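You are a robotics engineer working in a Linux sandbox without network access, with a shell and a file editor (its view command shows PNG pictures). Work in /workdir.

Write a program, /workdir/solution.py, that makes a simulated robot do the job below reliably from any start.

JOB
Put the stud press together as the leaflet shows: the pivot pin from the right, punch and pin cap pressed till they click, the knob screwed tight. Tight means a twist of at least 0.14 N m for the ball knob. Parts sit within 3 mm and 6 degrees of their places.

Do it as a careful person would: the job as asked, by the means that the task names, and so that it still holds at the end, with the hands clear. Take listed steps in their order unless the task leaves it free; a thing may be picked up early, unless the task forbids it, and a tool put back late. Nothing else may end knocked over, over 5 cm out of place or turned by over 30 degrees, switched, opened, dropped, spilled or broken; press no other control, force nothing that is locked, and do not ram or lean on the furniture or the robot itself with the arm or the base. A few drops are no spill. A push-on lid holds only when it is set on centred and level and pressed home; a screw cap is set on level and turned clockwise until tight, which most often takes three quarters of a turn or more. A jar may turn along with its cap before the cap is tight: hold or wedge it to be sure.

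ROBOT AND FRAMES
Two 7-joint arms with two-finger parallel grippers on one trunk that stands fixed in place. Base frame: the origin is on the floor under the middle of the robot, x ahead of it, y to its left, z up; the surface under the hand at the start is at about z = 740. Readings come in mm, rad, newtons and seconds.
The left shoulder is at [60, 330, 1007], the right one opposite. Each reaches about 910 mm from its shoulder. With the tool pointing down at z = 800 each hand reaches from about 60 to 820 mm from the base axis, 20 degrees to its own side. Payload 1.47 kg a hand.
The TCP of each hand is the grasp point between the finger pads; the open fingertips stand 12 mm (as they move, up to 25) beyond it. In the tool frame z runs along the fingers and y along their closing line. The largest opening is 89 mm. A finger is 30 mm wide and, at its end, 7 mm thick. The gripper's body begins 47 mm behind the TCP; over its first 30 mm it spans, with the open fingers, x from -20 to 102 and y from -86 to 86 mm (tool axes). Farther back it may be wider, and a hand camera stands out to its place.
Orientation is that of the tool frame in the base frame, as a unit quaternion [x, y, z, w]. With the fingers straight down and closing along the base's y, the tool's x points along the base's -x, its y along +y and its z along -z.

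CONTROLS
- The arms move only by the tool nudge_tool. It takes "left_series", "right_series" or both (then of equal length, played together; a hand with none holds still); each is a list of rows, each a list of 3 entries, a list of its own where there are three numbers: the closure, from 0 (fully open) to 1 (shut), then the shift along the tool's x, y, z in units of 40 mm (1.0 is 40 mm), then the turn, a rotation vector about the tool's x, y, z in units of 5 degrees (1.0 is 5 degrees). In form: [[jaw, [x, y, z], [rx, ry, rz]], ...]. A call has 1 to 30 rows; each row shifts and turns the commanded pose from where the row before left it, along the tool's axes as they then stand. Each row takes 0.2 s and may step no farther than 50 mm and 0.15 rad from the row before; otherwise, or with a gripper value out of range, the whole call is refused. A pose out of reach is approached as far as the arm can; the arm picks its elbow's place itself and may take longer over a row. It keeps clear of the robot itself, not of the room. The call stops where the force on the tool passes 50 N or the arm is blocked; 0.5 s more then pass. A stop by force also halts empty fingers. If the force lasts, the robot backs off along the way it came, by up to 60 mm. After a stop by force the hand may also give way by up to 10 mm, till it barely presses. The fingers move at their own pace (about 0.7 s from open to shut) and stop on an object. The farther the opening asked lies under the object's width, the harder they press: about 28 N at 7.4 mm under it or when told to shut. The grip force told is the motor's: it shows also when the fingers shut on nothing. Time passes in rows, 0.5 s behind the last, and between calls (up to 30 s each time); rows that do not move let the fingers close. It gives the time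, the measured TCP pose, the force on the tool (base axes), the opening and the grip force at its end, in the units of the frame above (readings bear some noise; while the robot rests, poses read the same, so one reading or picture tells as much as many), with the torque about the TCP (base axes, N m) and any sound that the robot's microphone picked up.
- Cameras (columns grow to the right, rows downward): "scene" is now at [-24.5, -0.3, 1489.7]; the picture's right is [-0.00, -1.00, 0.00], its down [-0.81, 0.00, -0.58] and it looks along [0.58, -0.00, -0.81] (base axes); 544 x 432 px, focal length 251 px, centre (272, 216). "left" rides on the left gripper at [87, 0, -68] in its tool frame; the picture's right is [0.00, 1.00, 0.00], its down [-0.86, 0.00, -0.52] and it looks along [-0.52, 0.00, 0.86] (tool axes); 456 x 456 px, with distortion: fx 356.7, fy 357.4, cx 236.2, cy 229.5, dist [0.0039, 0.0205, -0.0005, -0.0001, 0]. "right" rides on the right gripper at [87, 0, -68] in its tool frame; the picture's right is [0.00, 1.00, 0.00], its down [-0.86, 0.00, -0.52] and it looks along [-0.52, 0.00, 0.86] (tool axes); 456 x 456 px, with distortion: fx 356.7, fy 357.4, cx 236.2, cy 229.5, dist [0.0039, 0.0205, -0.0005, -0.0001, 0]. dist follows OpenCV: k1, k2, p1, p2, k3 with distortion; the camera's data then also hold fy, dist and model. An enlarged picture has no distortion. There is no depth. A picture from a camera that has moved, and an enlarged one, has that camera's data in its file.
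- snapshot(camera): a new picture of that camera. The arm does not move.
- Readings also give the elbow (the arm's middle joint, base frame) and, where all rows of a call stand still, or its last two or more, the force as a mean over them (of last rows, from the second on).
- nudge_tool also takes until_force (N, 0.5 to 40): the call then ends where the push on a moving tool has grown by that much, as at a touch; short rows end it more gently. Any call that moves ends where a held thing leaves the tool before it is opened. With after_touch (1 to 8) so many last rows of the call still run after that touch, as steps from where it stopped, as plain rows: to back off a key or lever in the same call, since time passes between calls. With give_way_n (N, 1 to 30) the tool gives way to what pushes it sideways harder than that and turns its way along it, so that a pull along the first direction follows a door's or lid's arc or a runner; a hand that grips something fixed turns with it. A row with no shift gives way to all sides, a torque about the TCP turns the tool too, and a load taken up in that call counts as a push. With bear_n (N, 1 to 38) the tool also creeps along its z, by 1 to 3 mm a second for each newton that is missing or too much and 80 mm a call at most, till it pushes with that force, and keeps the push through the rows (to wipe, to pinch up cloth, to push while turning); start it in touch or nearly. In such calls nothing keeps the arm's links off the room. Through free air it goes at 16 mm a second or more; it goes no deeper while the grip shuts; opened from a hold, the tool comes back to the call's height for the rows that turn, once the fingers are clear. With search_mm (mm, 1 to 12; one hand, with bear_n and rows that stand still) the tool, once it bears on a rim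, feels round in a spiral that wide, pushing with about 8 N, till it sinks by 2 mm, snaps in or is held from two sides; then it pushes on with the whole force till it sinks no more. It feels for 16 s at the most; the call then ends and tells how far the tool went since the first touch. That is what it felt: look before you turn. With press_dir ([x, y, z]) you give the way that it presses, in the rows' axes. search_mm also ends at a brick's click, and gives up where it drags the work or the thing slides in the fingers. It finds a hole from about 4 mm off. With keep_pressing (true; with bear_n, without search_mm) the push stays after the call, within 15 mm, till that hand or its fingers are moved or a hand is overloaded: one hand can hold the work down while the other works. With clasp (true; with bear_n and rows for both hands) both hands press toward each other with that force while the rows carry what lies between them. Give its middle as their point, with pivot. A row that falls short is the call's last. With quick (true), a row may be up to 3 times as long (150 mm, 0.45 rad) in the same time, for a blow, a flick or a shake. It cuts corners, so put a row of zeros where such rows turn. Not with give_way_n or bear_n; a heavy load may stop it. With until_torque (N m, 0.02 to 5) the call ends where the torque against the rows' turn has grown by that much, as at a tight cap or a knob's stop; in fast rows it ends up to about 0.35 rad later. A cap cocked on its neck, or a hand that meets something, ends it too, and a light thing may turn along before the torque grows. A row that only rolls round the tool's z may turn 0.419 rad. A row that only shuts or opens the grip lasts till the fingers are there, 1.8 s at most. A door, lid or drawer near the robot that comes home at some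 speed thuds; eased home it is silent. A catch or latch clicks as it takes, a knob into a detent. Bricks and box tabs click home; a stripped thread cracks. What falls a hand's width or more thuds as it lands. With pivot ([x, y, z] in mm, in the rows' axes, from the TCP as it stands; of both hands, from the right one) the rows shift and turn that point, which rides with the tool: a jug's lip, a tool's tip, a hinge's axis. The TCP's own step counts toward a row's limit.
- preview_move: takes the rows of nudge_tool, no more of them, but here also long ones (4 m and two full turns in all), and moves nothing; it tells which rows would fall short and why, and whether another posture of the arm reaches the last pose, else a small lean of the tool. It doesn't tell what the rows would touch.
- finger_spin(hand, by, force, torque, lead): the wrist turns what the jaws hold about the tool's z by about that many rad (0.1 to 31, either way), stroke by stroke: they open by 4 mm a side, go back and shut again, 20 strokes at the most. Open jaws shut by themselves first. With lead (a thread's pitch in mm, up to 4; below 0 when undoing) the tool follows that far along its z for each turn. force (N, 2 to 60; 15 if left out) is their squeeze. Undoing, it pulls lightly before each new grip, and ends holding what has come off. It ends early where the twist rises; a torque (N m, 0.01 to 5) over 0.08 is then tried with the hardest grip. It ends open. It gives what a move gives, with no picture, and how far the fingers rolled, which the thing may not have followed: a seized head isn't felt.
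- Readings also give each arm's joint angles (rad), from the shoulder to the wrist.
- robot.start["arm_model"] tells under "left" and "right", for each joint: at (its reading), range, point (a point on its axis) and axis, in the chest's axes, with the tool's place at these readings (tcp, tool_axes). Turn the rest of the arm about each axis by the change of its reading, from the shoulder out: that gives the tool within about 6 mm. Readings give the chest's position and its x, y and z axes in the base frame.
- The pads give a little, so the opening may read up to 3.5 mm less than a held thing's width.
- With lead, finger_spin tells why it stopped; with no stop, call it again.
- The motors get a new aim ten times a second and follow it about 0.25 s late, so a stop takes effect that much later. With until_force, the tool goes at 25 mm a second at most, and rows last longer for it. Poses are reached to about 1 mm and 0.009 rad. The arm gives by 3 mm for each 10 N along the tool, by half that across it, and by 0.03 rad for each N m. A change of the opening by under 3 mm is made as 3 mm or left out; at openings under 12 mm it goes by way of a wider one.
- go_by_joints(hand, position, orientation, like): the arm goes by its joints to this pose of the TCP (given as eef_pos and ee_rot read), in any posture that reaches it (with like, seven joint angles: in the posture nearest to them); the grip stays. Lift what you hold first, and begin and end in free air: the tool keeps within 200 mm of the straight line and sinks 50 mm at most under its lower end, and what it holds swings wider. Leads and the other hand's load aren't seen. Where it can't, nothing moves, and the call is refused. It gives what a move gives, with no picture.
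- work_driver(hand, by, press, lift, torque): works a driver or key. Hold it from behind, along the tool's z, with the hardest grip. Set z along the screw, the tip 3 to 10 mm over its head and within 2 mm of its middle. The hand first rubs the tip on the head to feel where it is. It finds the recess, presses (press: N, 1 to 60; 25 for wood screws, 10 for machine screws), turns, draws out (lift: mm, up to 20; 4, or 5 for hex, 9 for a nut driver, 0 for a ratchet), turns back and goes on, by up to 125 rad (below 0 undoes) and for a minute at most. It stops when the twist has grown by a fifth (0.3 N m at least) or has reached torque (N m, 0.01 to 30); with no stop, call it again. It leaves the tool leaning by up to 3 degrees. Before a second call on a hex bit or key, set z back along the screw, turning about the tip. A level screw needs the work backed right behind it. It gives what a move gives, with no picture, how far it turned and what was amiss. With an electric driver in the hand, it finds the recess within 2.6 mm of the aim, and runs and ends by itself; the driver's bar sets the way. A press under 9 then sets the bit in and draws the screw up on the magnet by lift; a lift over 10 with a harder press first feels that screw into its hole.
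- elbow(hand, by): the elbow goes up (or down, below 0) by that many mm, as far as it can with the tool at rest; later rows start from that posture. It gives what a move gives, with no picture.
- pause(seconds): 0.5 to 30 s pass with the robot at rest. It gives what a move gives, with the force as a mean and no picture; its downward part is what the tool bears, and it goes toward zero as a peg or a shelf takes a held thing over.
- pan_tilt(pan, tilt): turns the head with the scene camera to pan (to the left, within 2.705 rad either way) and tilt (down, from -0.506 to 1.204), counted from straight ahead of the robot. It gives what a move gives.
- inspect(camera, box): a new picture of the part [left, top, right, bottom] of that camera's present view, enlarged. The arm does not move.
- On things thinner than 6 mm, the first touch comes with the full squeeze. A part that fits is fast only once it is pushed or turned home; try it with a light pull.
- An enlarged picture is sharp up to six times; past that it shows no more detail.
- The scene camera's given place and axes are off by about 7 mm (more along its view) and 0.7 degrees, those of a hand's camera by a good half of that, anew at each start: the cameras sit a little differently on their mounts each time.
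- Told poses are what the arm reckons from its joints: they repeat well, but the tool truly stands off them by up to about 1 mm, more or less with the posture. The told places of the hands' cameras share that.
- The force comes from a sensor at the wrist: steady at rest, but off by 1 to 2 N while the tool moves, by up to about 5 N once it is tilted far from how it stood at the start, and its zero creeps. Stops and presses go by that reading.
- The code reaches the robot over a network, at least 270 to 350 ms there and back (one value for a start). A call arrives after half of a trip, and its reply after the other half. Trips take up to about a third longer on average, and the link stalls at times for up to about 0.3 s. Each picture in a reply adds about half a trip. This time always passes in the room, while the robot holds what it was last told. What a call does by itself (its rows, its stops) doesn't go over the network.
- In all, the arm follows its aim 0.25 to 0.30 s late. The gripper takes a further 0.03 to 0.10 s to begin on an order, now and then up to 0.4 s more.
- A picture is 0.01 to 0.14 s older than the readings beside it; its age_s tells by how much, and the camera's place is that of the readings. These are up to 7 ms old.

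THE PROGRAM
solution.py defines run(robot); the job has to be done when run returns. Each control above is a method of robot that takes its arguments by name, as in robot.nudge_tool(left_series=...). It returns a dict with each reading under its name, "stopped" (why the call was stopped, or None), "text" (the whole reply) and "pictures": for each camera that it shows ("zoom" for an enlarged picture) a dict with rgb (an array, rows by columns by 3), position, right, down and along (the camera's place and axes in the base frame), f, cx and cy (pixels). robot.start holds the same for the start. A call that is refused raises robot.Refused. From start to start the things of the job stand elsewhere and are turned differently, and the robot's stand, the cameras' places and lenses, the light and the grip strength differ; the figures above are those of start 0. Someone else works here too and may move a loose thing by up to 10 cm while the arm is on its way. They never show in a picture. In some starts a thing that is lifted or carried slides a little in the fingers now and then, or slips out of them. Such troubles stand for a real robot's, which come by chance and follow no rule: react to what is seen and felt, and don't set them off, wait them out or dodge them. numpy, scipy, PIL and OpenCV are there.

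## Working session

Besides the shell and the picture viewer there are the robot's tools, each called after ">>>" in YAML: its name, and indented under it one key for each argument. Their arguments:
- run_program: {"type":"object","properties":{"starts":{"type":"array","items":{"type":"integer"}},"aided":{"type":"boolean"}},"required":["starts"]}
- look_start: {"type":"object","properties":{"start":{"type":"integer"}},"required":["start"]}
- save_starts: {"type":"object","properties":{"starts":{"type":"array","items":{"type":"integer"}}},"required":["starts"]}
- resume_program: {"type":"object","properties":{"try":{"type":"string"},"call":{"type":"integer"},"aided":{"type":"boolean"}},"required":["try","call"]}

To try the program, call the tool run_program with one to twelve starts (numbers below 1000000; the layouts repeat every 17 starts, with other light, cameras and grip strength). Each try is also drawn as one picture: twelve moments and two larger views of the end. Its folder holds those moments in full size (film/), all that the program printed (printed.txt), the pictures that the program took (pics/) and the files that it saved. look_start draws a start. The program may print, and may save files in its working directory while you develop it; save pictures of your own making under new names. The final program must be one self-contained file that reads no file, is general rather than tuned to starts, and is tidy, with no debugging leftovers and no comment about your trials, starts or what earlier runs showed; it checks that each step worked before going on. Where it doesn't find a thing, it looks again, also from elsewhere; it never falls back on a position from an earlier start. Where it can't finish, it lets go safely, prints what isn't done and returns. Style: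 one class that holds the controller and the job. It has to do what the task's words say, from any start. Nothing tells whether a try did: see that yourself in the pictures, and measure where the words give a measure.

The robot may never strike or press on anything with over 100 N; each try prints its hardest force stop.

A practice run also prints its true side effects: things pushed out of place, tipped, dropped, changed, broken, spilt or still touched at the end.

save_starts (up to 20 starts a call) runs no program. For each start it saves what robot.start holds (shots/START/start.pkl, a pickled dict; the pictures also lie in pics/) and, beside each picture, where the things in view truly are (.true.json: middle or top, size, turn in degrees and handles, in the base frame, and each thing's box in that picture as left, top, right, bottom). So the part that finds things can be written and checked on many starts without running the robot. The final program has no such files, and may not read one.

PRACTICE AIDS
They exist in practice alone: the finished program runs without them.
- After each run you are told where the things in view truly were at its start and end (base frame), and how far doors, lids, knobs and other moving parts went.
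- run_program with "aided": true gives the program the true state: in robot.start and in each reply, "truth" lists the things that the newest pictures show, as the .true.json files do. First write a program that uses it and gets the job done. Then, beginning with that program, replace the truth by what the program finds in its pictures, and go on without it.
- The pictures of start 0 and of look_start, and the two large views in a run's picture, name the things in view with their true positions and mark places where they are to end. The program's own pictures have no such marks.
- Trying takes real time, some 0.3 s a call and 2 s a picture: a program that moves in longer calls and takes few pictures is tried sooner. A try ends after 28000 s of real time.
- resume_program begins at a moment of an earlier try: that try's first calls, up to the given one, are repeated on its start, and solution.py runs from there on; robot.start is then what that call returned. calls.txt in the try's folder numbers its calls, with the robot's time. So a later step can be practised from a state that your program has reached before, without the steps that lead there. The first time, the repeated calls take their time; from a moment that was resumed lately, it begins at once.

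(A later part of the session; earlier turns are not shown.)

```bash
cd /workdir; ls; ls runs 2>/dev/null | tail -20
```

```text
__pycache__
dev
m1.png
m2.png
pics
runs
shots
solution.py
solution_10of10.py
src
src_10of10
src_ctx10
src_ctx11
src_ctx12
src_ctx5
src_ctx8
start0
tools_list.py
053_start1003
053_start1006
053_start1007
053_start94
054_start1008
054_start1009
054_start1010
054_start1011
054_start1012
055_start1013
055_start1014
055_start1015
055_start1016
055_start1017
056_start103
056_start104
056_start105
056_start106
056_start107
057_start105
```

```bash
cd /workdir && cat src/a_geom.py
```

```text
"""Puts the stud press together with two arms, in the order of its leaflet.

The press and its parts are found by laying models of their edges on the cameras' pictures.  Each part is
gripped, turned over between the hands if need be, measured again in the fingers, fitted by feel and checked.

Lengths are in mm.  Everything is planned in the station frame: its origin lies on the board's top, where
the ram's axis meets it when the press is first seen; x points from the lever's knob to the fork, y to the
left and z up.  A part's own z axis is the way in which it is pushed home.
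"""
import collections
import itertools
from types import SimpleNamespace

import cv2
import numpy as np
from numpy.linalg import inv, norm
from scipy.optimize import least_squares
from scipy.spatial import ConvexHull
from scipy.spatial.transform import Rotation


# ---------------------------------------------------------------- geometry

def pose(at=(0, 0, 0), turn=(0, 0, 0)):
    """A 4x4 pose from a position and a rotation vector in degrees, or a stack of such poses."""
    out = np.zeros(np.broadcast_shapes(np.shape(at), np.shape(turn))[:-1] + (4, 4))
    out[..., :3, :3] = Rotation.from_rotvec(np.radians(turn)).as_matrix()
    out[..., :3, 3], out[..., 3, 3] = at, 1
    return out


def carry(frame, points):
    """Points moved by one pose, or by each pose of a stack."""
    return points @ np.swapaxes(frame[..., :3, :3], -1, -2) + (
        frame[:3, 3] if frame.ndim == 2 else frame[:, None, :3, 3])


def unit(vector):
    return np.asarray(vector, float) / np.maximum(norm(vector, axis=-1, keepdims=True), 1e-9)


def angle(a, b):
    """The angle between two directions, in degrees."""
    return np.degrees(np.arccos(np.clip(unit(a) @ unit(b), -1, 1)))


def realigned(old, new):
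    """A round part's new pose, spun about its axis so that it differs least from the old one."""
    turn = unit(np.cross(old[:3, 2], new[:3, 2])) * angle(old[:3, 2], new[:3, 2])
    return pose(new[:3, 3], turn) @ pose(-old[:3, 3]) @ old


def box(x, y, z, frame=np.eye(4), fillet=0.0):
    """A box between the given ends along each axis."""
    ends = np.array([x, y, z], float)
    return 'box', frame @ pose(ends.mean(1)), np.r_[abs(ends[:, 1] - ends[:, 0]) / 2, fillet]


def lathe(profile, frame=np.eye(4)):
    """A body of revolution about z; its profile lists (z, radius) with z rising on the outside."""
    return 'lathe', frame, np.array(profile, float)


def hull(corners):
    """The convex body with these corners."""
    return 'hull', np.eye(4), ConvexHull(corners)


def moved(things, frame):
    """Shapes or solids moved by a pose."""
    return [(kind, frame @ at, data) for kind, at, data in things]


def solids(shapes, frame=np.eye(4)):
    """Shapes as boxes and cylinders: (kind, pose, half sizes)."""
    out = []
    for kind, at, data in shapes:
        if kind == 'hull':
            kind, at, data = box(*zip(data.min_bound, data.max_bound), at)
        if kind == 'box':
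            out.append((kind, frame @ at, data[:3]))
            continue
        for (z0, r0), (z1, r1) in zip(data, data[1:]):
            if z1 > z0 and min(r0, r1) > 0:
                middle = frame @ at
                middle[:3, 3] += middle[:3, 2] * (z0 + z1) / 2
                out.append(('cylinder', middle, np.array([min(r0, r1)] * 2 + [(z1 - z0) / 2])))
    return out


def distance(points, things, far=80.0):
    """The signed distance of each point from the nearest solid, up to far."""
    flat = points.reshape(-1, 3).astype(np.float32)
    out = np.full(len(flat), far, np.float32)
    low, high = flat.min(0) - far, flat.max(0) + far
    for kind, at, half in things:
        reach = abs(at[:3, :3]) @ half
        if (at[:3, 3] + reach < low).any() or (at[:3, 3] - reach > high).any():
            continue
        at = at.astype(np.float32)
        x, y, z = abs(at[:3, :3].T @ flat.T - (at[:3, 3] @ at[:3, :3])[:, None])
        if kind == 'ball':
            np.minimum(out, np.sqrt(x * x + y * y + z * z) - float(half[0]), out=out)
            continue
        if kind == 'cylinder':
            x = np.sqrt(x * x + y * y)
            y = np.full_like(x, -far)
        x, y, z = x - float(half[0]), y - float(half[1]), z - float(half[2])
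        outside = np.sqrt(np.maximum(x, 0) ** 2 + np.maximum(y, 0) ** 2 + np.maximum(z, 0) ** 2)
        np.minimum(out, outside + np.minimum(np.maximum(np.maximum(x, y), z), 0), out=out)
    return out.reshape(points.shape[:-1])


def skin(things, step):
    """Points on the surfaces of solids, about step apart."""
    out = []
    for kind, at, half in things:
        axes = [np.linspace(-h, h, int(2 * h / step) + 2) for h in half]
        if kind == 'box':
            grid = np.stack(np.meshgrid(*axes), -1).reshape(-1, 3)
            grid = grid[np.isclose(abs(grid), half).any(1)]
        else:
            round_ = np.linspace(0, 2 * np.pi, max(8, int(6.3 * half[0] / step)), endpoint=False)
            grid = np.array([[half[0] * np.cos(a), half[0] * np.sin(a), z] for a in round_ for z in axes[2]])
        out.append(carry(at, grid))
    return np.vstack(out)


def cover(points, eye, things, shrink=0.3):
    """The share of the way from each point to the eye at which it leaves the last solid; 0 if it is free."""
    out = np.zeros(len(points))
    for kind, at, half in things:
        start = (points - at[:3, 3]) @ at[:3, :3]
        ray = (eye - at[:3, 3]) @ at[:3, :3] - start + 1e-7
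        size = half - np.minimum(shrink, half / 2)
        low, high = (-size - start) / ray, (size - start) / ray
        near, far = np.minimum(low, high), np.maximum(low, high)
        if kind != 'box':
            n = 2 if kind == 'cylinder' else 3
            a, b = (ray[:, :n] ** 2).sum(1), (start[:, :n] * ray[:, :n]).sum(1)
            root = np.sqrt(np.maximum(b * b - a * ((start[:, :n] ** 2).sum(1) - size[0] ** 2), 0))
            near[:, :n], far[:, :n] = ((-b - root) / a)[:, None], ((-b + root) / a)[:, None]
        far = np.minimum(far.min(1), 1)
        out = np.maximum(out, far * (near.max(1) < far))
    return out


def outline(shapes, eye, step):
    """Points and tangents of the edges and silhouettes that the shapes show to the eye."""
    points, tangents = [np.zeros((0, 3))], [np.zeros((0, 3))]

    def line(at, a, b):
        count = int(norm(b - a) / step + 0.7)
        share = (np.arange(count)[:, None] + 0.5) / max(count, 1)
        points.append(carry(at, a + share * (b - a)))
        tangents.append(np.tile(at[:3, :3] @ unit(b - a), (count, 1)))

    for kind, at, data in shapes:
        local = (eye - at[:3, 3]) @ at[:3, :3]
        if kind == 'hull':
            for (face, corner), beside in np.ndenumerate(data.neighbors):
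                planes = data.equations[[face, beside]]
                if face < beside and angle(*planes[:, :3]) > 1 and (planes @ np.r_[local, 1]).max() > 0:
                    line(at, *data.points[np.delete(data.simplices[face], corner)])
            continue
        if kind == 'box':
            core, fillet = data[:3] - data[3], data[3]
            for axis, one, two in itertools.product(range(3), (-1, 1), (-1, 1)):
                sign, along = np.roll([0, one, two], axis), np.eye(3)[axis]
                facing = (sign * local > data[:3]).sum()
                if facing:
                    out = unit(sign if facing == 2 else np.cross(along, local - sign * core))
                    middle = sign * core + out * np.sign(out @ sign) * fillet
                    line(at, middle - along * core, middle + along * core)
            continue
        slopes = unit(np.diff(data, axis=0))
        for i, (z, r) in enumerate(data):
            faces = slopes[max(i - 1, 0):i + 1]
            turn = np.linspace(0, 2 * np.pi, int(6.3 * r / step), endpoint=False)
            out = np.c_[np.cos(turn), np.sin(turn), 0 * turn]
            rim = out * r + [0, 0, z]
            front = [((out * dz - [0, 0, dr]) * (local - rim)).sum(1) > 0 for dz, dr in faces]
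            smooth = len(faces) == 2 and faces[0] @ faces[1] > 0.9
            seen = front[0] ^ front[-1] if smooth else front[0] | front[-1]
            points.append(carry(at, rim[seen]))
            tangents.append(np.c_[-out[:, 1], out[:, 0], 0 * turn][seen] @ at[:3, :3].T)
        for (z0, r0), (z1, r1) in zip(data, data[1:]):
            if z1 - z0 > 2:
                cosine = (r0 + (r1 - r0) / (z1 - z0) * (local[2] - z0)) / max(norm(local[:2]), 1e-6)
                for side in (-1, 1) if abs(cosine) < 1 else ():
                    turn = np.arctan2(local[1], local[0]) + side * np.arccos(cosine)
                    out = np.array([np.cos(turn), np.sin(turn), 0])
                    line(at, out * r0 + [0, 0, z0], out * r1 + [0, 0, z1])
    points, tangents = np.vstack(points), np.vstack(tangents)
    seen = cover(points, eye, solids(shapes), 1.2) == 0
    return points[seen], tangents[seen]


def fingertip(width):
    """How far the fingertips stand beyond the TCP at this opening."""
    return np.sqrt(55 ** 2 - (width / 2 - 9) ** 2) - 30.3


def gripper(width):
    """The two pads, and the rest of the hand, in the tool frame."""
    tip, half = fingertip(width), width / 2
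    pads, rest = [], [
        box((-21, 25), (-52, 52), (-85, -46)), box((-38, 38), (-52, 52), (-165, -85)),
        box((-54, -28), (-21, 21), (-118, -80)), box((70, 109), (-13, 13), (-100, -60)),
        box((38, 88), (-6, 6), (-128, -85))]
    knuckle = 51 + 0.39 * width
    for s in (-1, 1):
        pads.append(box((-15.5, 15.5), (s * half, s * (half + 6.5)), (tip - 39, tip)))
        rest += [box((-8, 8), (s * (half + 6.5), s * (half + 13)), (tip - 39, tip - 7)),
                 box((-14, 14), (s * half, s * (half + 19)), (-48, tip - 39)),
                 box((-7, 7), (s * (half + 19), s * knuckle), (-50 - 0.35 * width, tip - 54))]
    return pads, rest


def pointing(at, along, camera):
    """A tool pose from the fingers' direction and the side on which the camera is to ride."""
    out, across = pose(at), unit(np.cross(along, camera))
    out[:3, :3] = np.c_[np.cross(across, unit(along)), across, unit(along)]
    return out


def grasp(tilt, x, z, along=0.0):
    """A part's pose in the tool frame: the point along its axis lies at x, z between the pads."""
    return pose((x, 0, z), (0, tilt, 0)) @ pose((0, 0, -along))


# ---------------------------------------------------------------- pictures

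def picture(camera, data, arms=()):
    """A view: one picture with its camera's data, the arms as they stood, and room for derived maps."""
    told = pose(data['position'])
    told[:3, :3] = Rotation.from_matrix(np.c_[data['right'], data['down'], data['along']]).as_matrix()
    rgb = cv2.GaussianBlur(np.array(data['rgb'], np.float32), (0, 0), 0.8) + 2
    return SimpleNamespace(
        camera=camera, arms=arms, told=told, rgb=rgb, image=np.sqrt(rgb * (120 / np.median(rgb))) * 16, maps={},
        f=float(data['f']), centre=np.array([data['cx'], data['cy']], np.float32) - 0.5,
        size=np.array(rgb.shape[1::-1]))


def project(view, points):
    """The pixels of points that are given in the camera's frame."""
    return points[..., :2] / np.maximum(points[..., 2:], 1) * view.f + view.centre


def inside(view, pixels, margin=0):
    return ((pixels > margin) & (pixels < view.size - 1 - margin)).all(-1)


def sample(view, values, pixels):
    """A map's values at some pixels; the map's border stands for all that lies outside."""
    x, y = (np.clip(pixels[..., i] + 0.5, 0, view.size[i] - 1).astype(np.int32) for i in (0, 1))
    return values.reshape((-1,) + values.shape[2:]).take(y * view.size[0] + x, axis=0)


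def edge_map(view, blur):
    """The edges' directions as doubled angles, spread over about blur pixels."""
    blur = 1.5 ** round(np.log(np.clip(blur, 0.7, 25)) / np.log(1.5))
    if 'edges' not in view.maps:
        x, y = (cv2.Sobel(view.image, -1, i, 1 - i, scale=1 / 8) for i in (1, 0))
        xx, yy, xy = (x * x).sum(2), (y * y).sum(2), (x * y).sum(2)
        view.maps['edges'] = np.dstack([yy - xx, -2 * xy]) / (cv2.dilate(xx + yy, np.ones((3, 3))) + 25)[..., None]
    if blur not in view.maps:
        near, wide = (cv2.GaussianBlur(view.maps['edges'], (0, 0), blur * k) for k in (1, 3))
        spread = (near - 0.6 * wide) * 1.3 * np.hypot(1, blur)
        spread /= np.maximum(norm(spread, axis=2, keepdims=True), 1)
        spread[[0, -1]] = spread[:, [0, -1]] = 0
        view.maps[blur] = spread.astype(np.float32)
    return view.maps[blur]


def tint_map(view, colour, white):
    """How much each pixel looks like a colour, from 0 to 1."""
    key = colour, *white
    if key not in view.maps:
        r, g, b = np.log(view.rgb / white).transpose(2, 0, 1)
        sign = {'red': r - g - 0.55, 'green': np.minimum(g - r - 0.12, g - b + 0.1),
                'yellow': np.minimum(g - b - 0.68, g - r + 0.6), 'white': np.minimum(b + 0.7, b - r + 0.65),
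                'black': np.minimum(-0.45 - g, 0.25 - abs(r - g)),
                'steel': np.minimum(0.27 - abs(r - g - 0.07), g - b + 0.15)}[colour]
        view.maps[key] = cv2.GaussianBlur(np.clip(sign * 5 + 0.5, 0, 1), (0, 0), 1.5)
    return view.maps[key]


def nearest_edges(view, pixels, normals, reach):
    """How far along its normal each pixel lies from an edge, and how clear that edge is."""
    steps = np.arange(-reach - 1, reach + 1.1, 0.5)
    profile = 0
    for aside in (-2, 0, 2):
        at = pixels[:, None] + normals[:, None] * steps[:, None] + normals[:, None, ::-1] * [aside, -aside]
        profile += cv2.remap(view.image, at.astype(np.float32), None, cv2.INTER_CUBIC,
                             borderMode=cv2.BORDER_REPLICATE) / 3
    slope = norm(profile[:, 2:] - profile[:, :-2], axis=2)
    before, here, after, steps = slope[:, :-2], slope[:, 1:-1], slope[:, 2:], steps[2:-2]
    peaks = (here >= before) * (here > after) * np.minimum(here, 12)
    best = np.arange(len(pixels)), (peaks * np.exp(-1.4 * (steps / reach) ** 2)).argmax(1)
    bend = np.minimum(before - 2 * here + after, -1e-6)
    return steps[best[1]] + np.clip(0.25 * (before - after)[best] / bend[best], -0.5, 0.5), peaks[best] / 12


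# ---------------------------------------------------------------- the press and its parts

UP, DOWN = np.array([0.0, 0.0, 1.0]), (180, 0, 0)
SIDE = {'left': 1, 'right': -1}
TABLE, PLINTH, HOLDER = -9.0, 21.0, 41.2  # the heights of their tops
PIVOT, LEVER_ARM, CHEEK = np.array([37.8, 0.0, 204.9]), 165.0, 14.6
BENCH_TOP = pose((0, 0, 749))  # stands for the station frame until the press has been found
WOOD = np.array([1.2, 1.0, 0.62])  # the board's colour
CAMERA = pose((87, 0, -68), (0, -31.16, 0)) @ pose(turn=(0, 0, 90))  # in the tool frame

# The press: its machined seat, guide and fork, its board with the holder, and the casting round them.
FRAME = [
    lathe([(36.7, 17.9), (52.1, 17.9), (52.1, 5.8)]),
    lathe([(121.8, 0), (121.8, 17.9), (158.5, 17.9), (158.5, 10.8)]),
    box((21.7, 55.7), (6.1, CHEEK), (157.5, 217.4), fillet=1.2),
    box((21.7, 55.7), (-CHEEK, -6.1), (157.5, 217.4), fillet=1.2),
    lathe([(CHEEK, 4.1), (CHEEK, 0)], pose(PIVOT, (90, 0, 0))),
    lathe([(CHEEK, 4.1), (CHEEK, 0)], pose(PIVOT, (-90, 0, 0)))]
BOARD = [box((-45, 115), (-211, -179), (0, HOLDER), fillet=0.5),
         box((-135, 144.7), (-244.4, 244.4), (TABLE, 0), fillet=1.8)]
CASTING = [
    box((-105, 125), (-55.2, 55.2), (0, PLINTH), fillet=4.5), box((-28, 110), (-37, 37), (PLINTH, 36.7)),
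    box((14, 62), (-14, 14), (123, 157)), box((55, 88), (-14, 14), (100, 146)),
    box((62, 103), (-14, 14), (36, 112)), box((52, 62), (-14, 14), (36, 46)),
    box((29.7, 55.7), (-6.1, 6.1), (157, 194.2)), box((48.7, 55.7), (-6.1, 6.1), (194.2, 210))]
RING = [lathe([(0, 18.5), (4.3, 18.5), (4.3, 13.3)], pose((77.8, 122.6, 0)))]

# What the arms keep off: the leaflet on its stand, the bench, and the work that lies to each side of the board.
LEAFLET = [box((0, 1), (-210, 210), (0, 297), pose((-96, 0, 0), (0, 26.8, 0))), box((-50, 97), (-210, 210), (0, 80)),
           box((0, 80), (-210, 210), (80, 180))]
BENCH = [box((-260, 700), (-1500, 1500), (-100, TABLE))]
NEIGHBOURS = [
    box((-185, 285), (-522, -268), (TABLE, 32)), box((-170, 270), (-505, -290), (TABLE, 62)),
    box((-90, 125), (282, 478), (TABLE, 36)), box((20, 200), (-800, -560), (TABLE, 90)),
    box((230, 700), (-1200, -520), (TABLE, 280))]

# The parts in the leaflet's order, the holder's sockets, and the parts' places on the press.
SHAPES = {
    'die': [lathe([(-12, 0), (-12, 11.3), (-11.3, 12), (0, 12), (0, 6), (10.5, 6), (12, 4.6), (12, 0)])],
    'spring': [lathe([(-26, 11), (-26, 13), (0, 13), (0, 11)])],
    'ram': [lathe([(-10, 0), (-10, 13), (-9, 14), (0, 14), (0, 9.5), (84.5, 9.5), (86, 8), (86, 4.4)])],
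    'punch': [lathe([(-14, 0), (-10.8, 8.9), (0, 8.9), (0, 4), (10, 4), (11, 3), (11, 0)])],
    'lever': [hull([(x, y, s * z) for x, z in ((-9.9, 1.5), (-8.9, 4.6), (-6, 10), (LEVER_ARM - 10, 10))
                    for y in (-6, 6) for s in (-1, 1)]),
              lathe([(-22, 0), (-22, 3), (-21, 4), (-10, 4), (-10, 10.3), (-8.3, 12), (10, 12), (10, 0)],
                    pose((LEVER_ARM, 0, 0))),
              lathe([(6, 4.2), (6, 0)], pose(turn=(90, 0, 0))), lathe([(6, 4.2), (6, 0)], pose(turn=(-90, 0, 0)))],
    'pin': [lathe([(-13.3, 0), (-13.3, 9), (-12.3, 10), (0, 10), (0, 4), (30, 4), (30, 3), (40, 3), (40, 0)])],
    'cap': [lathe([(-15, 0), (-15, 7), (-13, 9), (0, 9), (0, 3.5)])],
    'knob': [lathe([(-22 - 17 * np.cos(a), 17 * np.sin(a)) for a in np.radians(range(0, 141, 20))]
                   + [(0, 11), (0, 4)])]}
COILS = [lathe([(z + dz, r) for z in np.linspace(-25, -1, 6) for dz, r in ((-0.9, 11.5), (0, 13), (0.9, 11.5))])]
SOCKETS = {'die': pose((-20, -195, HOLDER), DOWN), 'punch': pose((35, -195, HOLDER), DOWN),
           'pin': pose((90, -195, HOLDER), DOWN)}
GOALS = {
    'die': pose((0, 0, 52.1), DOWN), 'spring': pose((0, 0, 158.5), DOWN), 'ram': pose((0, 0, 184.5), DOWN),
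    'punch': pose((0, 0, 98.5)), 'lever': pose(PIVOT, (0, 180, 0)),
    'pin': pose(PIVOT - [0, CHEEK, 0], (-90, 0, 0)), 'cap': pose(PIVOT + [0, CHEEK, 0], (90, 0, 0)),
    'knob': pose(PIVOT + [-LEVER_ARM, 0, 10], DOWN)}

# How far before its place each part is lined up, and which of its points a camera has to see there.
HOVER = {'die': 17, 'spring': 10, 'ram': 92, 'punch': -3.5, 'lever': 30, 'pin': 46, 'cap': 16, 'knob': 18}
WATCHED = {'die': [(0, 0, 8), (0, 0, -3)], 'spring': [(0, 0, -2), (0, 0, -13)], 'ram': [(0, 0, 15), (0, 0, 80)],
           'punch': [(0, 0, 6)], 'lever': [(25, 0, -10), (60, 0, 0)], 'pin': [(0, 0, -3)], 'cap': [(0, 0, -3)],
           'knob': [(0, 0, -3), (0, 0, -12)]}

SPARE = 12       # how much wider than a part the fingers open on their way to it
ARM_MARGIN = 30  # the room that the robot demands between its arms
TWIST = 0.2      # N m with which the knob is tightened
PARKED = np.array([1.5, -1.3, -0.65, 2.0, -0.8, 2.2, -2.35])  # either arm's joints, with its elbow out
NO_PLAN = SimpleNamespace(cost=np.inf, path=None)

# Grips as (the part's pose in the tool frame, its width there), the preferred ones first.  A part can be
# fitted from a grip on its head; a grip on its stem serves to pass it to the other hand the right way round.
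HEAD_GRIPS = {
    'die': [(grasp(*hold), 24) for hold in ((-70, -20.2, 16), (-80, -18.7, 15), (-90, -17, 15), (0, 0, 26.5),
                                            (-60, -17, 20), (60, 17, 20), (90, 17, 16))],
    'spring': [(grasp(0, x, 32), 26) for x in (0, -8, 8)]
              + [(grasp(tilt * s, 18 * s, z), 26) for tilt, z in ((90, 16), (70, 21)) for s in (-1, 1)],
    'ram': [(grasp(0, 0, 25.5), 28)],
    'punch': [(grasp(90, 18, 17.5), 17.6), (grasp(0, 0, 26.5), 17.6), (grasp(-90, -18, 17.5), 17.6)]
             + [(grasp(65 * s, 16 * s, 21), 17.6) for s in (-1, 1)],
    'lever': [(pose((-s * x, 0, 17), (0, 0, 90 - 90 * s)), 12) for x in (75, 105, 130) for s in (-1, 1)]
             + [(pose((-x, 0, 20), (-90, 0, 0)), 20) for x in (90, 120)],
    'pin': [(grasp(0, 0, 26.5), 20)] + [(grasp(tilt * s, 17.5 * s, 17.5), 20) for tilt in (80, 90) for s in (-1, 1)],
    'cap': [(grasp(0, x, z), 18) for x in (0, -9, 9, -12, 12) for z in (31.5, 27)]
           + [(grasp(90 * s, 17.5 * s, 18.5), 18) for s in (-1, 1)],
    'knob': [(grasp(0, x, 13, -22), 34) for x in (0, -8, 8)]}
STEM_GRIPS = {
    'die': [(grasp(180, 0, 26.5), 12)],
    'ram': [(grasp(180, 0, 0, 86), 19)]
           + [(grasp(tilt * s, 0, z, along), 19)
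              for tilt, z, along in ((87, 16, 36), (87, 16, 55), (135, 8, 68)) for s in (-1, 1)],
    'punch': [(grasp(180, 0, 26.5), 8)],
    'lever': [(pose((-x, 0, 20), (90, 0, 0)), 20) for x in (90, 120)],
    'pin': [(grasp(180, 0, 0, 40), 8), (grasp(80, 0, 20.2, 24), 8), (grasp(-80, 0, 20.2, 24), 8)],
    'cap': [(grasp(180, x, 18.5), 18) for x in (0, -9, 9)],
    'knob': [(grasp(-tilt, x, 16, -22), 34) for tilt in (40, 50) for x in (0, -6)]}
ALL_GRIPS = {name: STEM_GRIPS.get(name, []) + HEAD_GRIPS[name] for name in SHAPES}

# What the eye goes by: shapes, colour, points that have this colour, and the tilts at which a thing rests.
LOOKS = {
    'press': (FRAME + CASTING[:1] + BOARD + RING, 'green', [(0, 0, 140), (20, 0, 36), (40, 10, 180)], [0]),
    'frame': (FRAME + CASTING[:1], 'green', [(0, 0, 140), (20, 0, 36), (40, 10, 180)], [0]),
    'leaflet': (LEAFLET[:1], 'white', [(-78, y, 10) for y in (-200, -100, 0, 100, 200)], [0]),
    'lever': (SHAPES['lever'], 'red', [(x, 0, 0) for x in (10, 60, 110, 150)], [180, 90, -90]),
    'knob': (SHAPES['knob'], 'black', [(0, 0, -22)], [180, 107]),
    'cap': (SHAPES['cap'], 'yellow', [(6, 0, -8), (-3, 5, -8), (-3, -5, -8)], [180, 0, 90]),
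    'ram': (SHAPES['ram'], 'steel', [(0, 0, z) for z in (0, 25, 50, 77)], [0, 93, 65, 45, 180]),
    'spring': (COILS, 'steel', [(0, 0, -13)], [180, 90]),
    'die': (SHAPES['die'], 'yellow', [(0, 0, -6), (0, 0, 6)], [0, 90, 120]),
    'punch': (SHAPES['punch'], 'black', [(0, 0, -6), (0, 0, 3)], [90, 115]),
    'pin': (SHAPES['pin'], 'steel', [(0, 0, -6), (0, 0, 20)], [0, 100])}
MIDDLES = {name: np.mean(look[2], 0) for name, look in LOOKS.items()}
ROUND = [name for name in SHAPES if name != 'lever']


# ---------------------------------------------------------------- the controller and the job
```

```bash
cd /workdir && cat src/b_arm.py
```

```text
class StudPress:
    """The controller of the two arms and the assembly job."""

    def __init__(self, robot):
        self.robot = robot
        self.troubles = RuntimeError, ValueError, LookupError, robot.Refused
        self.read = dict(robot.start)
        self.hands = ('left', 'right')
        self.rng = np.random.default_rng(1)
        self.jaw = dict.fromkeys(self.hands, 0.0)
        self.plain = {camera: picture(camera, data) for camera, data in robot.start['pictures'].items()}
        self.station = dict.fromkeys(self.plain, BENCH_TOP)  # as each arm or camera reckons it
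        self.mount = dict.fromkeys(self.plain, np.eye(4))    # each camera's offset from its told place
        self.frame = np.eye(4)  # the pose of the press, which stands loose on its board
        self.goals = dict(GOALS)
        self.looks = dict(LOOKS)
        self.aim = {}           # the commanded tool poses in the base frame, where they are known
        self.white = {}         # what each camera makes of neutral grey
        self.sightings = {}     # each camera's pictures of the press, with the pose at which they show it
        self.templates = {}     # outlines that have been worked out
        self.views = []         # pictures in which the loose parts still lie as they do now
        self.leaflet = []       # its shapes, where it stands
        self.parts = {}         # the poses of the parts that no hand holds
        self.held = {}          # hand: (part, its pose in the tool frame)
        self.latest = 'left'    # the hand that travelled last
        self.clicks = 0         # how many the microphone has heard
        self.ready = False      # whether the press has been found and measured
        self.searching = True   # whether parts that aren't found yet are still to be looked for
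        self.fast = set()       # the parts that have been heard or felt to hold
        self.done = []          # the parts that are fitted and have been seen in their places

    # ------------------------------------------------------------ readings

    def call(self, control, **arguments):
        """Works one of the robot's controls and keeps its readings."""
        reply = getattr(self.robot, control)(**arguments)
        self.read.update(reply)
        self.clicks += 'snap' in reply['text'] or 'click' in reply['text']
        return reply

    def other(self, hand):
        return 'left' if hand == 'right' else 'right'

    def joints(self, hand):
        return np.array(self.read[hand + '_joint angles'], float)

    def width(self, hand):
        return float(self.read[hand + '_grip_width'])

    def force(self, hand):
        return np.array(self.read[hand + '_ft_force']) @ self.station[hand][:3, :3]

    def tool(self, hand):
        told = np.eye(4)
        told[:3, :3] = Rotation.from_quat(self.read[hand + '_ee_rot']).as_matrix()
        told[:3, 3] = self.read[hand + '_eef_pos']
        return inv(self.station[hand]) @ told

    # ------------------------------------------------------------ kinematics

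    def forward(self, hand, postures):
        """The tool's pose, and a point and the axis of each joint, for each posture."""
        model = self.robot.start['arm_model'][hand]
        chest = np.eye(4)
        chest[:3, :3], chest[:3, 3] = np.transpose(self.robot.start['chest axes']), self.robot.start['chest position']
        link = np.tile(inv(self.station[hand]) @ chest, (len(postures), 1, 1))
        points, axes = [], []
        for turn, point, axis in zip((postures - model['at']).T, np.array(model['point']), unit(model['axis'])):
            points.append(link[:, :3, :3] @ point + link[:, :3, 3])
            axes.append(link[:, :3, :3] @ axis)
            cross, turn = np.cross(np.eye(3), axis), turn[:, None, None]
            joint = np.tile(np.eye(4), (len(postures), 1, 1))
            joint[:, :3, :3] += np.sin(turn) * cross + (1 - np.cos(turn)) * (cross @ cross)
            joint[:, :3, 3] = point - joint[:, :3, :3] @ point
            link = link @ joint
        tool = np.eye(4)
        tool[:3, :3], tool[:3, 3] = np.transpose(model['tool_axes']), model['tcp']
        return link @ tool, np.stack(points, 1), np.stack(axes, 1)

    def limits(self, hand):
        """Joint ranges that leave room for short straight moves and keep the arm off itself."""
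        low, high = np.transpose(self.robot.start['arm_model'][hand]['range'])
        return low + [0.3, 0.3, 0.3, 0.4, 0.3, 0.35, 0.3], high - [0.3, 0.3, 0.3, 0.3, 0.3, 0.55, 0.3]

    def inverse(self, hand, targets, postures, rounds=30):
        """Postures near the given ones for these tool poses, and how freely each moves (0: missed)."""
        low, high = self.limits(hand)
        for _ in range(rounds):
            tools, points, axes = self.forward(hand, postures)
            turn = Rotation.from_matrix(targets[..., :3, :3] @ tools[:, :3, :3].transpose(0, 2, 1)).as_rotvec()
            error = np.c_[(targets[..., :3, 3] - tools[:, :3, 3]) / 300, turn]
            jacobian = np.concatenate([np.cross(axes, tools[:, None, :3, 3] - points) / 300, axes], 2)
            square = jacobian.transpose(0, 2, 1) @ jacobian
            step = (jacobian @ np.linalg.solve(square + 1e-3 * np.eye(6), error[..., None]))[..., 0]
            step *= np.minimum(1, 0.6 / np.maximum(abs(step).max(1, keepdims=True), 1e-9))
            postures = np.clip(postures + step, low, high)
        return postures, np.sqrt(abs(np.linalg.eigvalsh(square)[:, 0])) * (norm(error, axis=1) < 4e-3)

    # ------------------------------------------------------------ clearances

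    def links(self, hand, postures):
        """Balls that cover the arm from the shoulder to the flange, and the tool's pose."""
        tools, points, axes = self.forward(hand, postures)
        shoulder, upper, elbow, wrist, flange = (points[:, i] for i in (1, 2, 3, 5, 6))
        forearm = axes[:, 4] * ((wrist - elbow) * axes[:, 4]).sum(1, keepdims=True)
        back = tools[:, :3, 2]
        balls = [(shoulder + (upper - shoulder) * s, 70) for s in (0.55, 0.8, 1)] + [(elbow, 70)]
        balls += [(wrist - forearm * s, 55) for s in (0.75, 0.6, 0.45, 0.3, 0.15)]
        balls += [(wrist + axes[:, 5] * 30, 50), (wrist, 55), (flange - back * 90, 52), (flange - back * 45, 46)]
        # the brackets that stand out beside the elbow and the wrist
        balls += [(elbow + (wrist - forearm * 0.72 - elbow) * s - axes[:, 3] * 76, 48) for s in (0, 0.5, 1)]
        balls += [(wrist - forearm * s - axes[:, 5] * out, 40) for s, out in ((0, 52), (0.15, 58), (0.3, 42))]
        centres, radii = zip(*balls)
        return np.stack(centres, 1), np.array(radii, float), tools

    def body(self, hand, posture=None, margin=0):
        """An arm with its hand, as solids: as it stands, or in the given posture."""
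        balls, radii, tools = self.links(hand, (self.joints(hand) if posture is None else posture)[None])
        tool = self.tool(hand) if posture is None else tools[0]
        out = [('ball', pose(at), np.full(3, radius + margin)) for at, radius in zip(balls[0], radii)]
        return out + solids(sum(gripper(self.width(hand)), []), tool)

    def holder(self, name):
        return next((hand for hand in self.held if self.held[hand][0] == name), None)

    def place(self, name):
        """A part's pose, wherever it is."""
        hand = self.holder(name)
        return self.tool(hand) @ self.held[hand][1] if hand else self.parts[name]

    def put(self, name, at):
        """Notes a part's pose, wherever it is."""
        hand = self.holder(name)
        if hand:
            self.held[hand] = name, inv(self.tool(hand)) @ at
        else:
            self.parts[name] = at

    def fixtures(self, without=()):
        """The press, the board and the parts on them, as solids."""
        out = solids(FRAME + CASTING, self.frame) + solids(BOARD + RING)
        for name, at in self.parts.items():
            if name not in without:
                out += solids(SHAPES[name], at)
        return out

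    def room(self, hand, without=(), alone=False, margin=ARM_MARGIN):
        """All that this hand has to keep off."""
        trunk = [lathe([(700, 70), (1010, 70)], pose((60, SIDE[hand] * 330, 0))),
                 lathe([(700, 80 + margin), (1080 + margin, 80 + margin)], pose((60, -SIDE[hand] * 330, 0)))]
        trunk += [lathe([(700, 50), (1550, 50)], pose((-40, 0, 0))), box((-200, 150), (-450, 450), (600, 760))]
        out = self.fixtures(without) + solids(BENCH + NEIGHBOURS + self.leaflet)
        out += solids(trunk, inv(self.station[hand]))
        if self.searching and len(self.parts) + len(self.held) < len(SHAPES):  # a missing part may lie anywhere
            out += solids([box((-250, 300), (-300, 320), (TABLE, 100))])
        if not alone:
            out += self.body(self.other(hand), margin=margin)
            name = self.held.get(self.other(hand), [None])[0]
            if name and name not in without:
                out += solids(SHAPES[name], self.place(name))
        return out

    def hand_gap(self, tools, width, things, step=9):
        """The hand's clearance at each tool pose; all but the pads count as 3 mm bigger."""
        pads, rest = gripper(width)
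        pads, rest = skin(solids(pads), step * 0.7), np.vstack([skin(solids(rest[:5]), step * 2.2),
                                                               skin(solids(rest[5:]), step * 1.3)])
        return np.minimum(distance(carry(tools, pads), things, 40).min(1),
                          distance(carry(tools, rest), things, 43).min(1) - 3)

    def arm_gap(self, hand, postures, things):
        """The arm's clearance in each posture."""
        balls, radii, _ = self.links(hand, postures)
        return (distance(balls, things, 130) - radii).min(1)

    def travel_gap(self, hand, postures, things):
        """The least clearance of the arm, the hand and its load in each posture."""
        tools = self.forward(hand, postures)[0]
        gap = np.minimum(self.arm_gap(hand, postures, things), self.hand_gap(tools, self.width(hand), things, 15))
        if hand in self.held:
            name, grip = self.held[hand]
            gap = np.minimum(gap, distance(carry(tools, skin(solids(SHAPES[name], grip), 10)), things, 40).min(1))
        return gap

    # ------------------------------------------------------------ planning

    def postures(self, hand, paths, things, seeds=20):
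        """For each path of tool poses the best posture at its start and a cost (inf: none will do)."""
        paths = np.array(paths)
        now = self.joints(hand)
        low, high = self.limits(hand)
        starts = np.array([0.6, -0.1, -0.3, 1.9, 0, 1.2, 0]) + self.rng.uniform(-1, 1, (seeds, 7)) * [
            1.4, 0.8, 1.3, 0.4, 2.4, 0.8, 2.6]
        starts[0] = now
        which = np.repeat(np.arange(len(paths)), seeds)
        found, cost, first = np.tile(starts, (len(paths), 1)), np.zeros(len(which)), None
        for k in range(paths.shape[1]):
            before = found
            found, ease = self.inverse(hand, paths[which, k], before, 10 if k else 30)
            gap = self.arm_gap(hand, found, things)
            spare = np.minimum(found - low, high - found)
            cost += (np.maximum(0.35 - spare, 0).sum(1) * 3 + np.maximum(0.22 - ease, 0) * 12
                     + np.maximum(40 - gap, 0) / 30) / paths.shape[1]
            if k == 0:
                first = found
                across = self.forward(hand, found)[1][:, 5, 1] * -SIDE[hand]
                cost += (norm(found - now, axis=1) * 0.12 + np.maximum(abs(found[:, 2]) - 1.4, 0)
                         + np.maximum(across, 0) / 200)
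            good = (ease > 0.07) & (gap > 8) & ((abs(found - before).max(1) < 0.8) | (k == 0))
            found, cost, first, which = found[good], cost[good], first[good], which[good]
            if not len(which):
                break
        best = [(np.inf, None)] * len(paths)
        for i in np.argsort(-cost):
            best[which[i]] = cost[i], first[i]
        return best

    def route(self, hand, goal, margin):
        """Postures that lead to the goal posture through free air, joined by straight joint moves."""
        things, start = self.room(hand, margin=margin), self.joints(hand)
        ends = np.array([start, goal])
        end_gaps, end_tools = self.travel_gap(hand, ends, things), self.forward(hand, ends)[0]

        def advance(a, b):
            """The last free posture on the way from a to b."""
            way = np.linspace(a, b, int(norm(b - a) / 0.05) + 3)
            need = np.minimum(22, (end_gaps - 1.5 + 25 * norm(way[:, None] - ends, axis=2)).min(1))
            for k in range(1, len(way), 12):
                tight = np.flatnonzero(self.travel_gap(hand, way[k:k + 12], things) < need[k:k + 12])
                if len(tight):
                    return way[max(k + tight[0] - 3, 0)]
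            return b

        def grow(tree, toward):
            """Extends a tree's nearest branch toward a posture; tells whether it got there."""
            branch = min(tree, key=lambda branch: norm((branch[-1] - toward) * [2, 2, 1.5, 1.5, 1, 1, 0.5]))
            reached = advance(branch[-1], toward)
            if reached is toward or norm(reached - branch[-1]) > 0.1:
                tree.append(branch + [reached])
            return reached is toward

        if advance(start, goal) is goal:
            return [goal]
        trees = [[[start]], [[goal]]]
        shifts = [(UP * up - tool[:3, 2] * back, tool)
                  for up, back in ((0, 90), (70, 0), (120, 120), (160, 0), (260, 0)) for tool in end_tools]
        for k in range(900):
            tree = trees[k % 2]
            if k < len(shifts):
                toward = self.inverse(hand, pose(shifts[k][0]) @ shifts[k][1], ends[k % 2][None], 12)[0][0]
            else:
                near = tree[self.rng.integers(len(tree))][-1] if k % 3 else start + (goal - start) * self.rng.random()
                toward = np.clip(near + self.rng.normal(0, 0.55, 7), *self.limits(hand))
            size = len(tree)
            grow(tree, toward)
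            if len(tree) > size and grow(trees[1 - k % 2], tree[-1][-1]):
                rest, way = trees[0][-1] + trees[1][-1][-2::-1], [start]
                while len(rest) > 1:
                    skip = next((i for i in range(len(rest) - 1, 1, -1) if advance(rest[0], rest[i]) is rest[i]), 1)
                    rest = rest[skip:]
                    way.append(rest[0])
                return way[1:]
        raise RuntimeError(f'no free way for the {hand} arm')

    # ------------------------------------------------------------ moving

    def swing(self, hand, posture, target=None, splits=3):
        """One straight joint move; a long or refused one is halved.  Tells whether the robot made it."""
        start = self.joints(hand)
        if abs(posture - start).max() < 1.5:
            told = self.station[hand] @ (self.forward(hand, posture[None])[0][0] if target is None else target)
            try:
                reply = self.call('go_by_joints', hand=hand, position=told[:3, 3].tolist(), like=posture.tolist(),
                                  orientation=Rotation.from_matrix(told[:3, :3]).as_quat().tolist())
            except self.robot.Refused:
                splits -= 1
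            else:
                self.aim[hand] = None if reply['stopped'] else told
                self.check_holds()
                if reply['stopped'] or 'leant' in reply['text']:
                    raise RuntimeError(f'the {hand} arm met something on its way')
                return True
        return (splits > 0 and self.swing(hand, (start + posture) / 2, None, splits)
                and self.swing(hand, posture, target, splits))

    def approach(self, hand, posture, target=None):
        """A swing that is taken back if it meets something, or leads toward a press that has been moved."""
        start, before = self.joints(hand), self.tool(hand)[:3, 3]
        try:
            made = self.swing(hand, posture, target)
            gaps = distance(np.array([before, self.tool(hand)[:3, 3]]), solids(FRAME + CASTING, self.frame), 400)
            if made and gaps[1] < min(200, gaps[0] - 20) and self.press_moved(hand):
                raise RuntimeError('the press is no longer where it was')
        except RuntimeError:
            self.safely(self.swing, hand, start)
            self.follow_frame()
            raise
        return made

    def travel(self, hand, target, posture=None):
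        """Takes the tool through free air to a pose; where the robot refuses, by a wider way."""
        self.latest, move = hand, self.swing if posture is PARKED else self.approach
        for margin in ARM_MARGIN + np.array([0, 25, 50]):
            if posture is None:
                posture = self.postures(hand, [[target]], self.room(hand, margin=margin), 60)[0][1]
            if posture is None:
                break
            way = self.route(hand, posture, margin)
            if all(move(hand, via) for via in way[:-1]) and move(hand, posture, target):
                return
        raise RuntimeError(f"the {hand} arm can't get to its place")

    def nudge(self, hand, rows, **options):
        """Plays rows with one hand."""
        reply = self.call('nudge_tool', **{hand + '_series': rows}, **options)
        if reply['stopped'] or 'bear_n' in options or 'give_way_n' in options:
            self.aim[hand] = None
        self.check_holds()
        return reply

    def slide(self, hand, target, step=20, **options):
        """Moves the tool straight to a pose; tells whether it got there unstopped."""
        start = self.tool(hand) if self.aim.get(hand) is None else inv(self.station[hand]) @ self.aim[hand]
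        move = inv(start) @ target
        turn = Rotation.from_matrix(move[:3, :3]).as_rotvec(degrees=True)
        count = int(max(norm(move[:3, 3]) / step, norm(turn) / 5)) + 1
        rows = [[self.jaw[hand], (move[:3, 3] @ pose(turn=turn * i / count)[:3, :3] / count / 40).tolist(),
                 (turn / count / 5).tolist()] for i in range(count)]
        self.aim[hand] = self.station[hand] @ target
        return not any(self.nudge(hand, rows[i:i + 30], **options)['stopped'] for i in range(0, count, 30))

    def stay(self, hand, count=1, **options):
        """Rows that don't move."""
        return self.nudge(hand, [[self.jaw[hand], [0, 0, 0], [0, 0, 0]]] * count, **options)

    def check_holds(self):
        """Makes sure that the hands still have their parts."""
        for hand in self.hands:
            if hand in self.held and self.width(hand) < 3:
                raise RuntimeError(f'the {self.held.pop(hand)[0]} slipped out')

    def open_to(self, hand, width):
        """Sets the fingers to an opening; at 0 they grip."""
        self.jaw[hand] = float(np.clip(1 - width / 89, 0, 1))
        return self.stay(hand)

    def park(self, hand):
        """Takes an arm out of the other one's way and out of the head's view."""
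        if abs(self.joints(hand) - PARKED).max() > 0.2:
            self.travel(hand, self.forward(hand, PARKED[None])[0][0], PARKED)

    def clear(self):
        """Parks both hands, the one that came last first."""
        for hand in self.latest, self.other(self.latest):
            self.park(hand)
```

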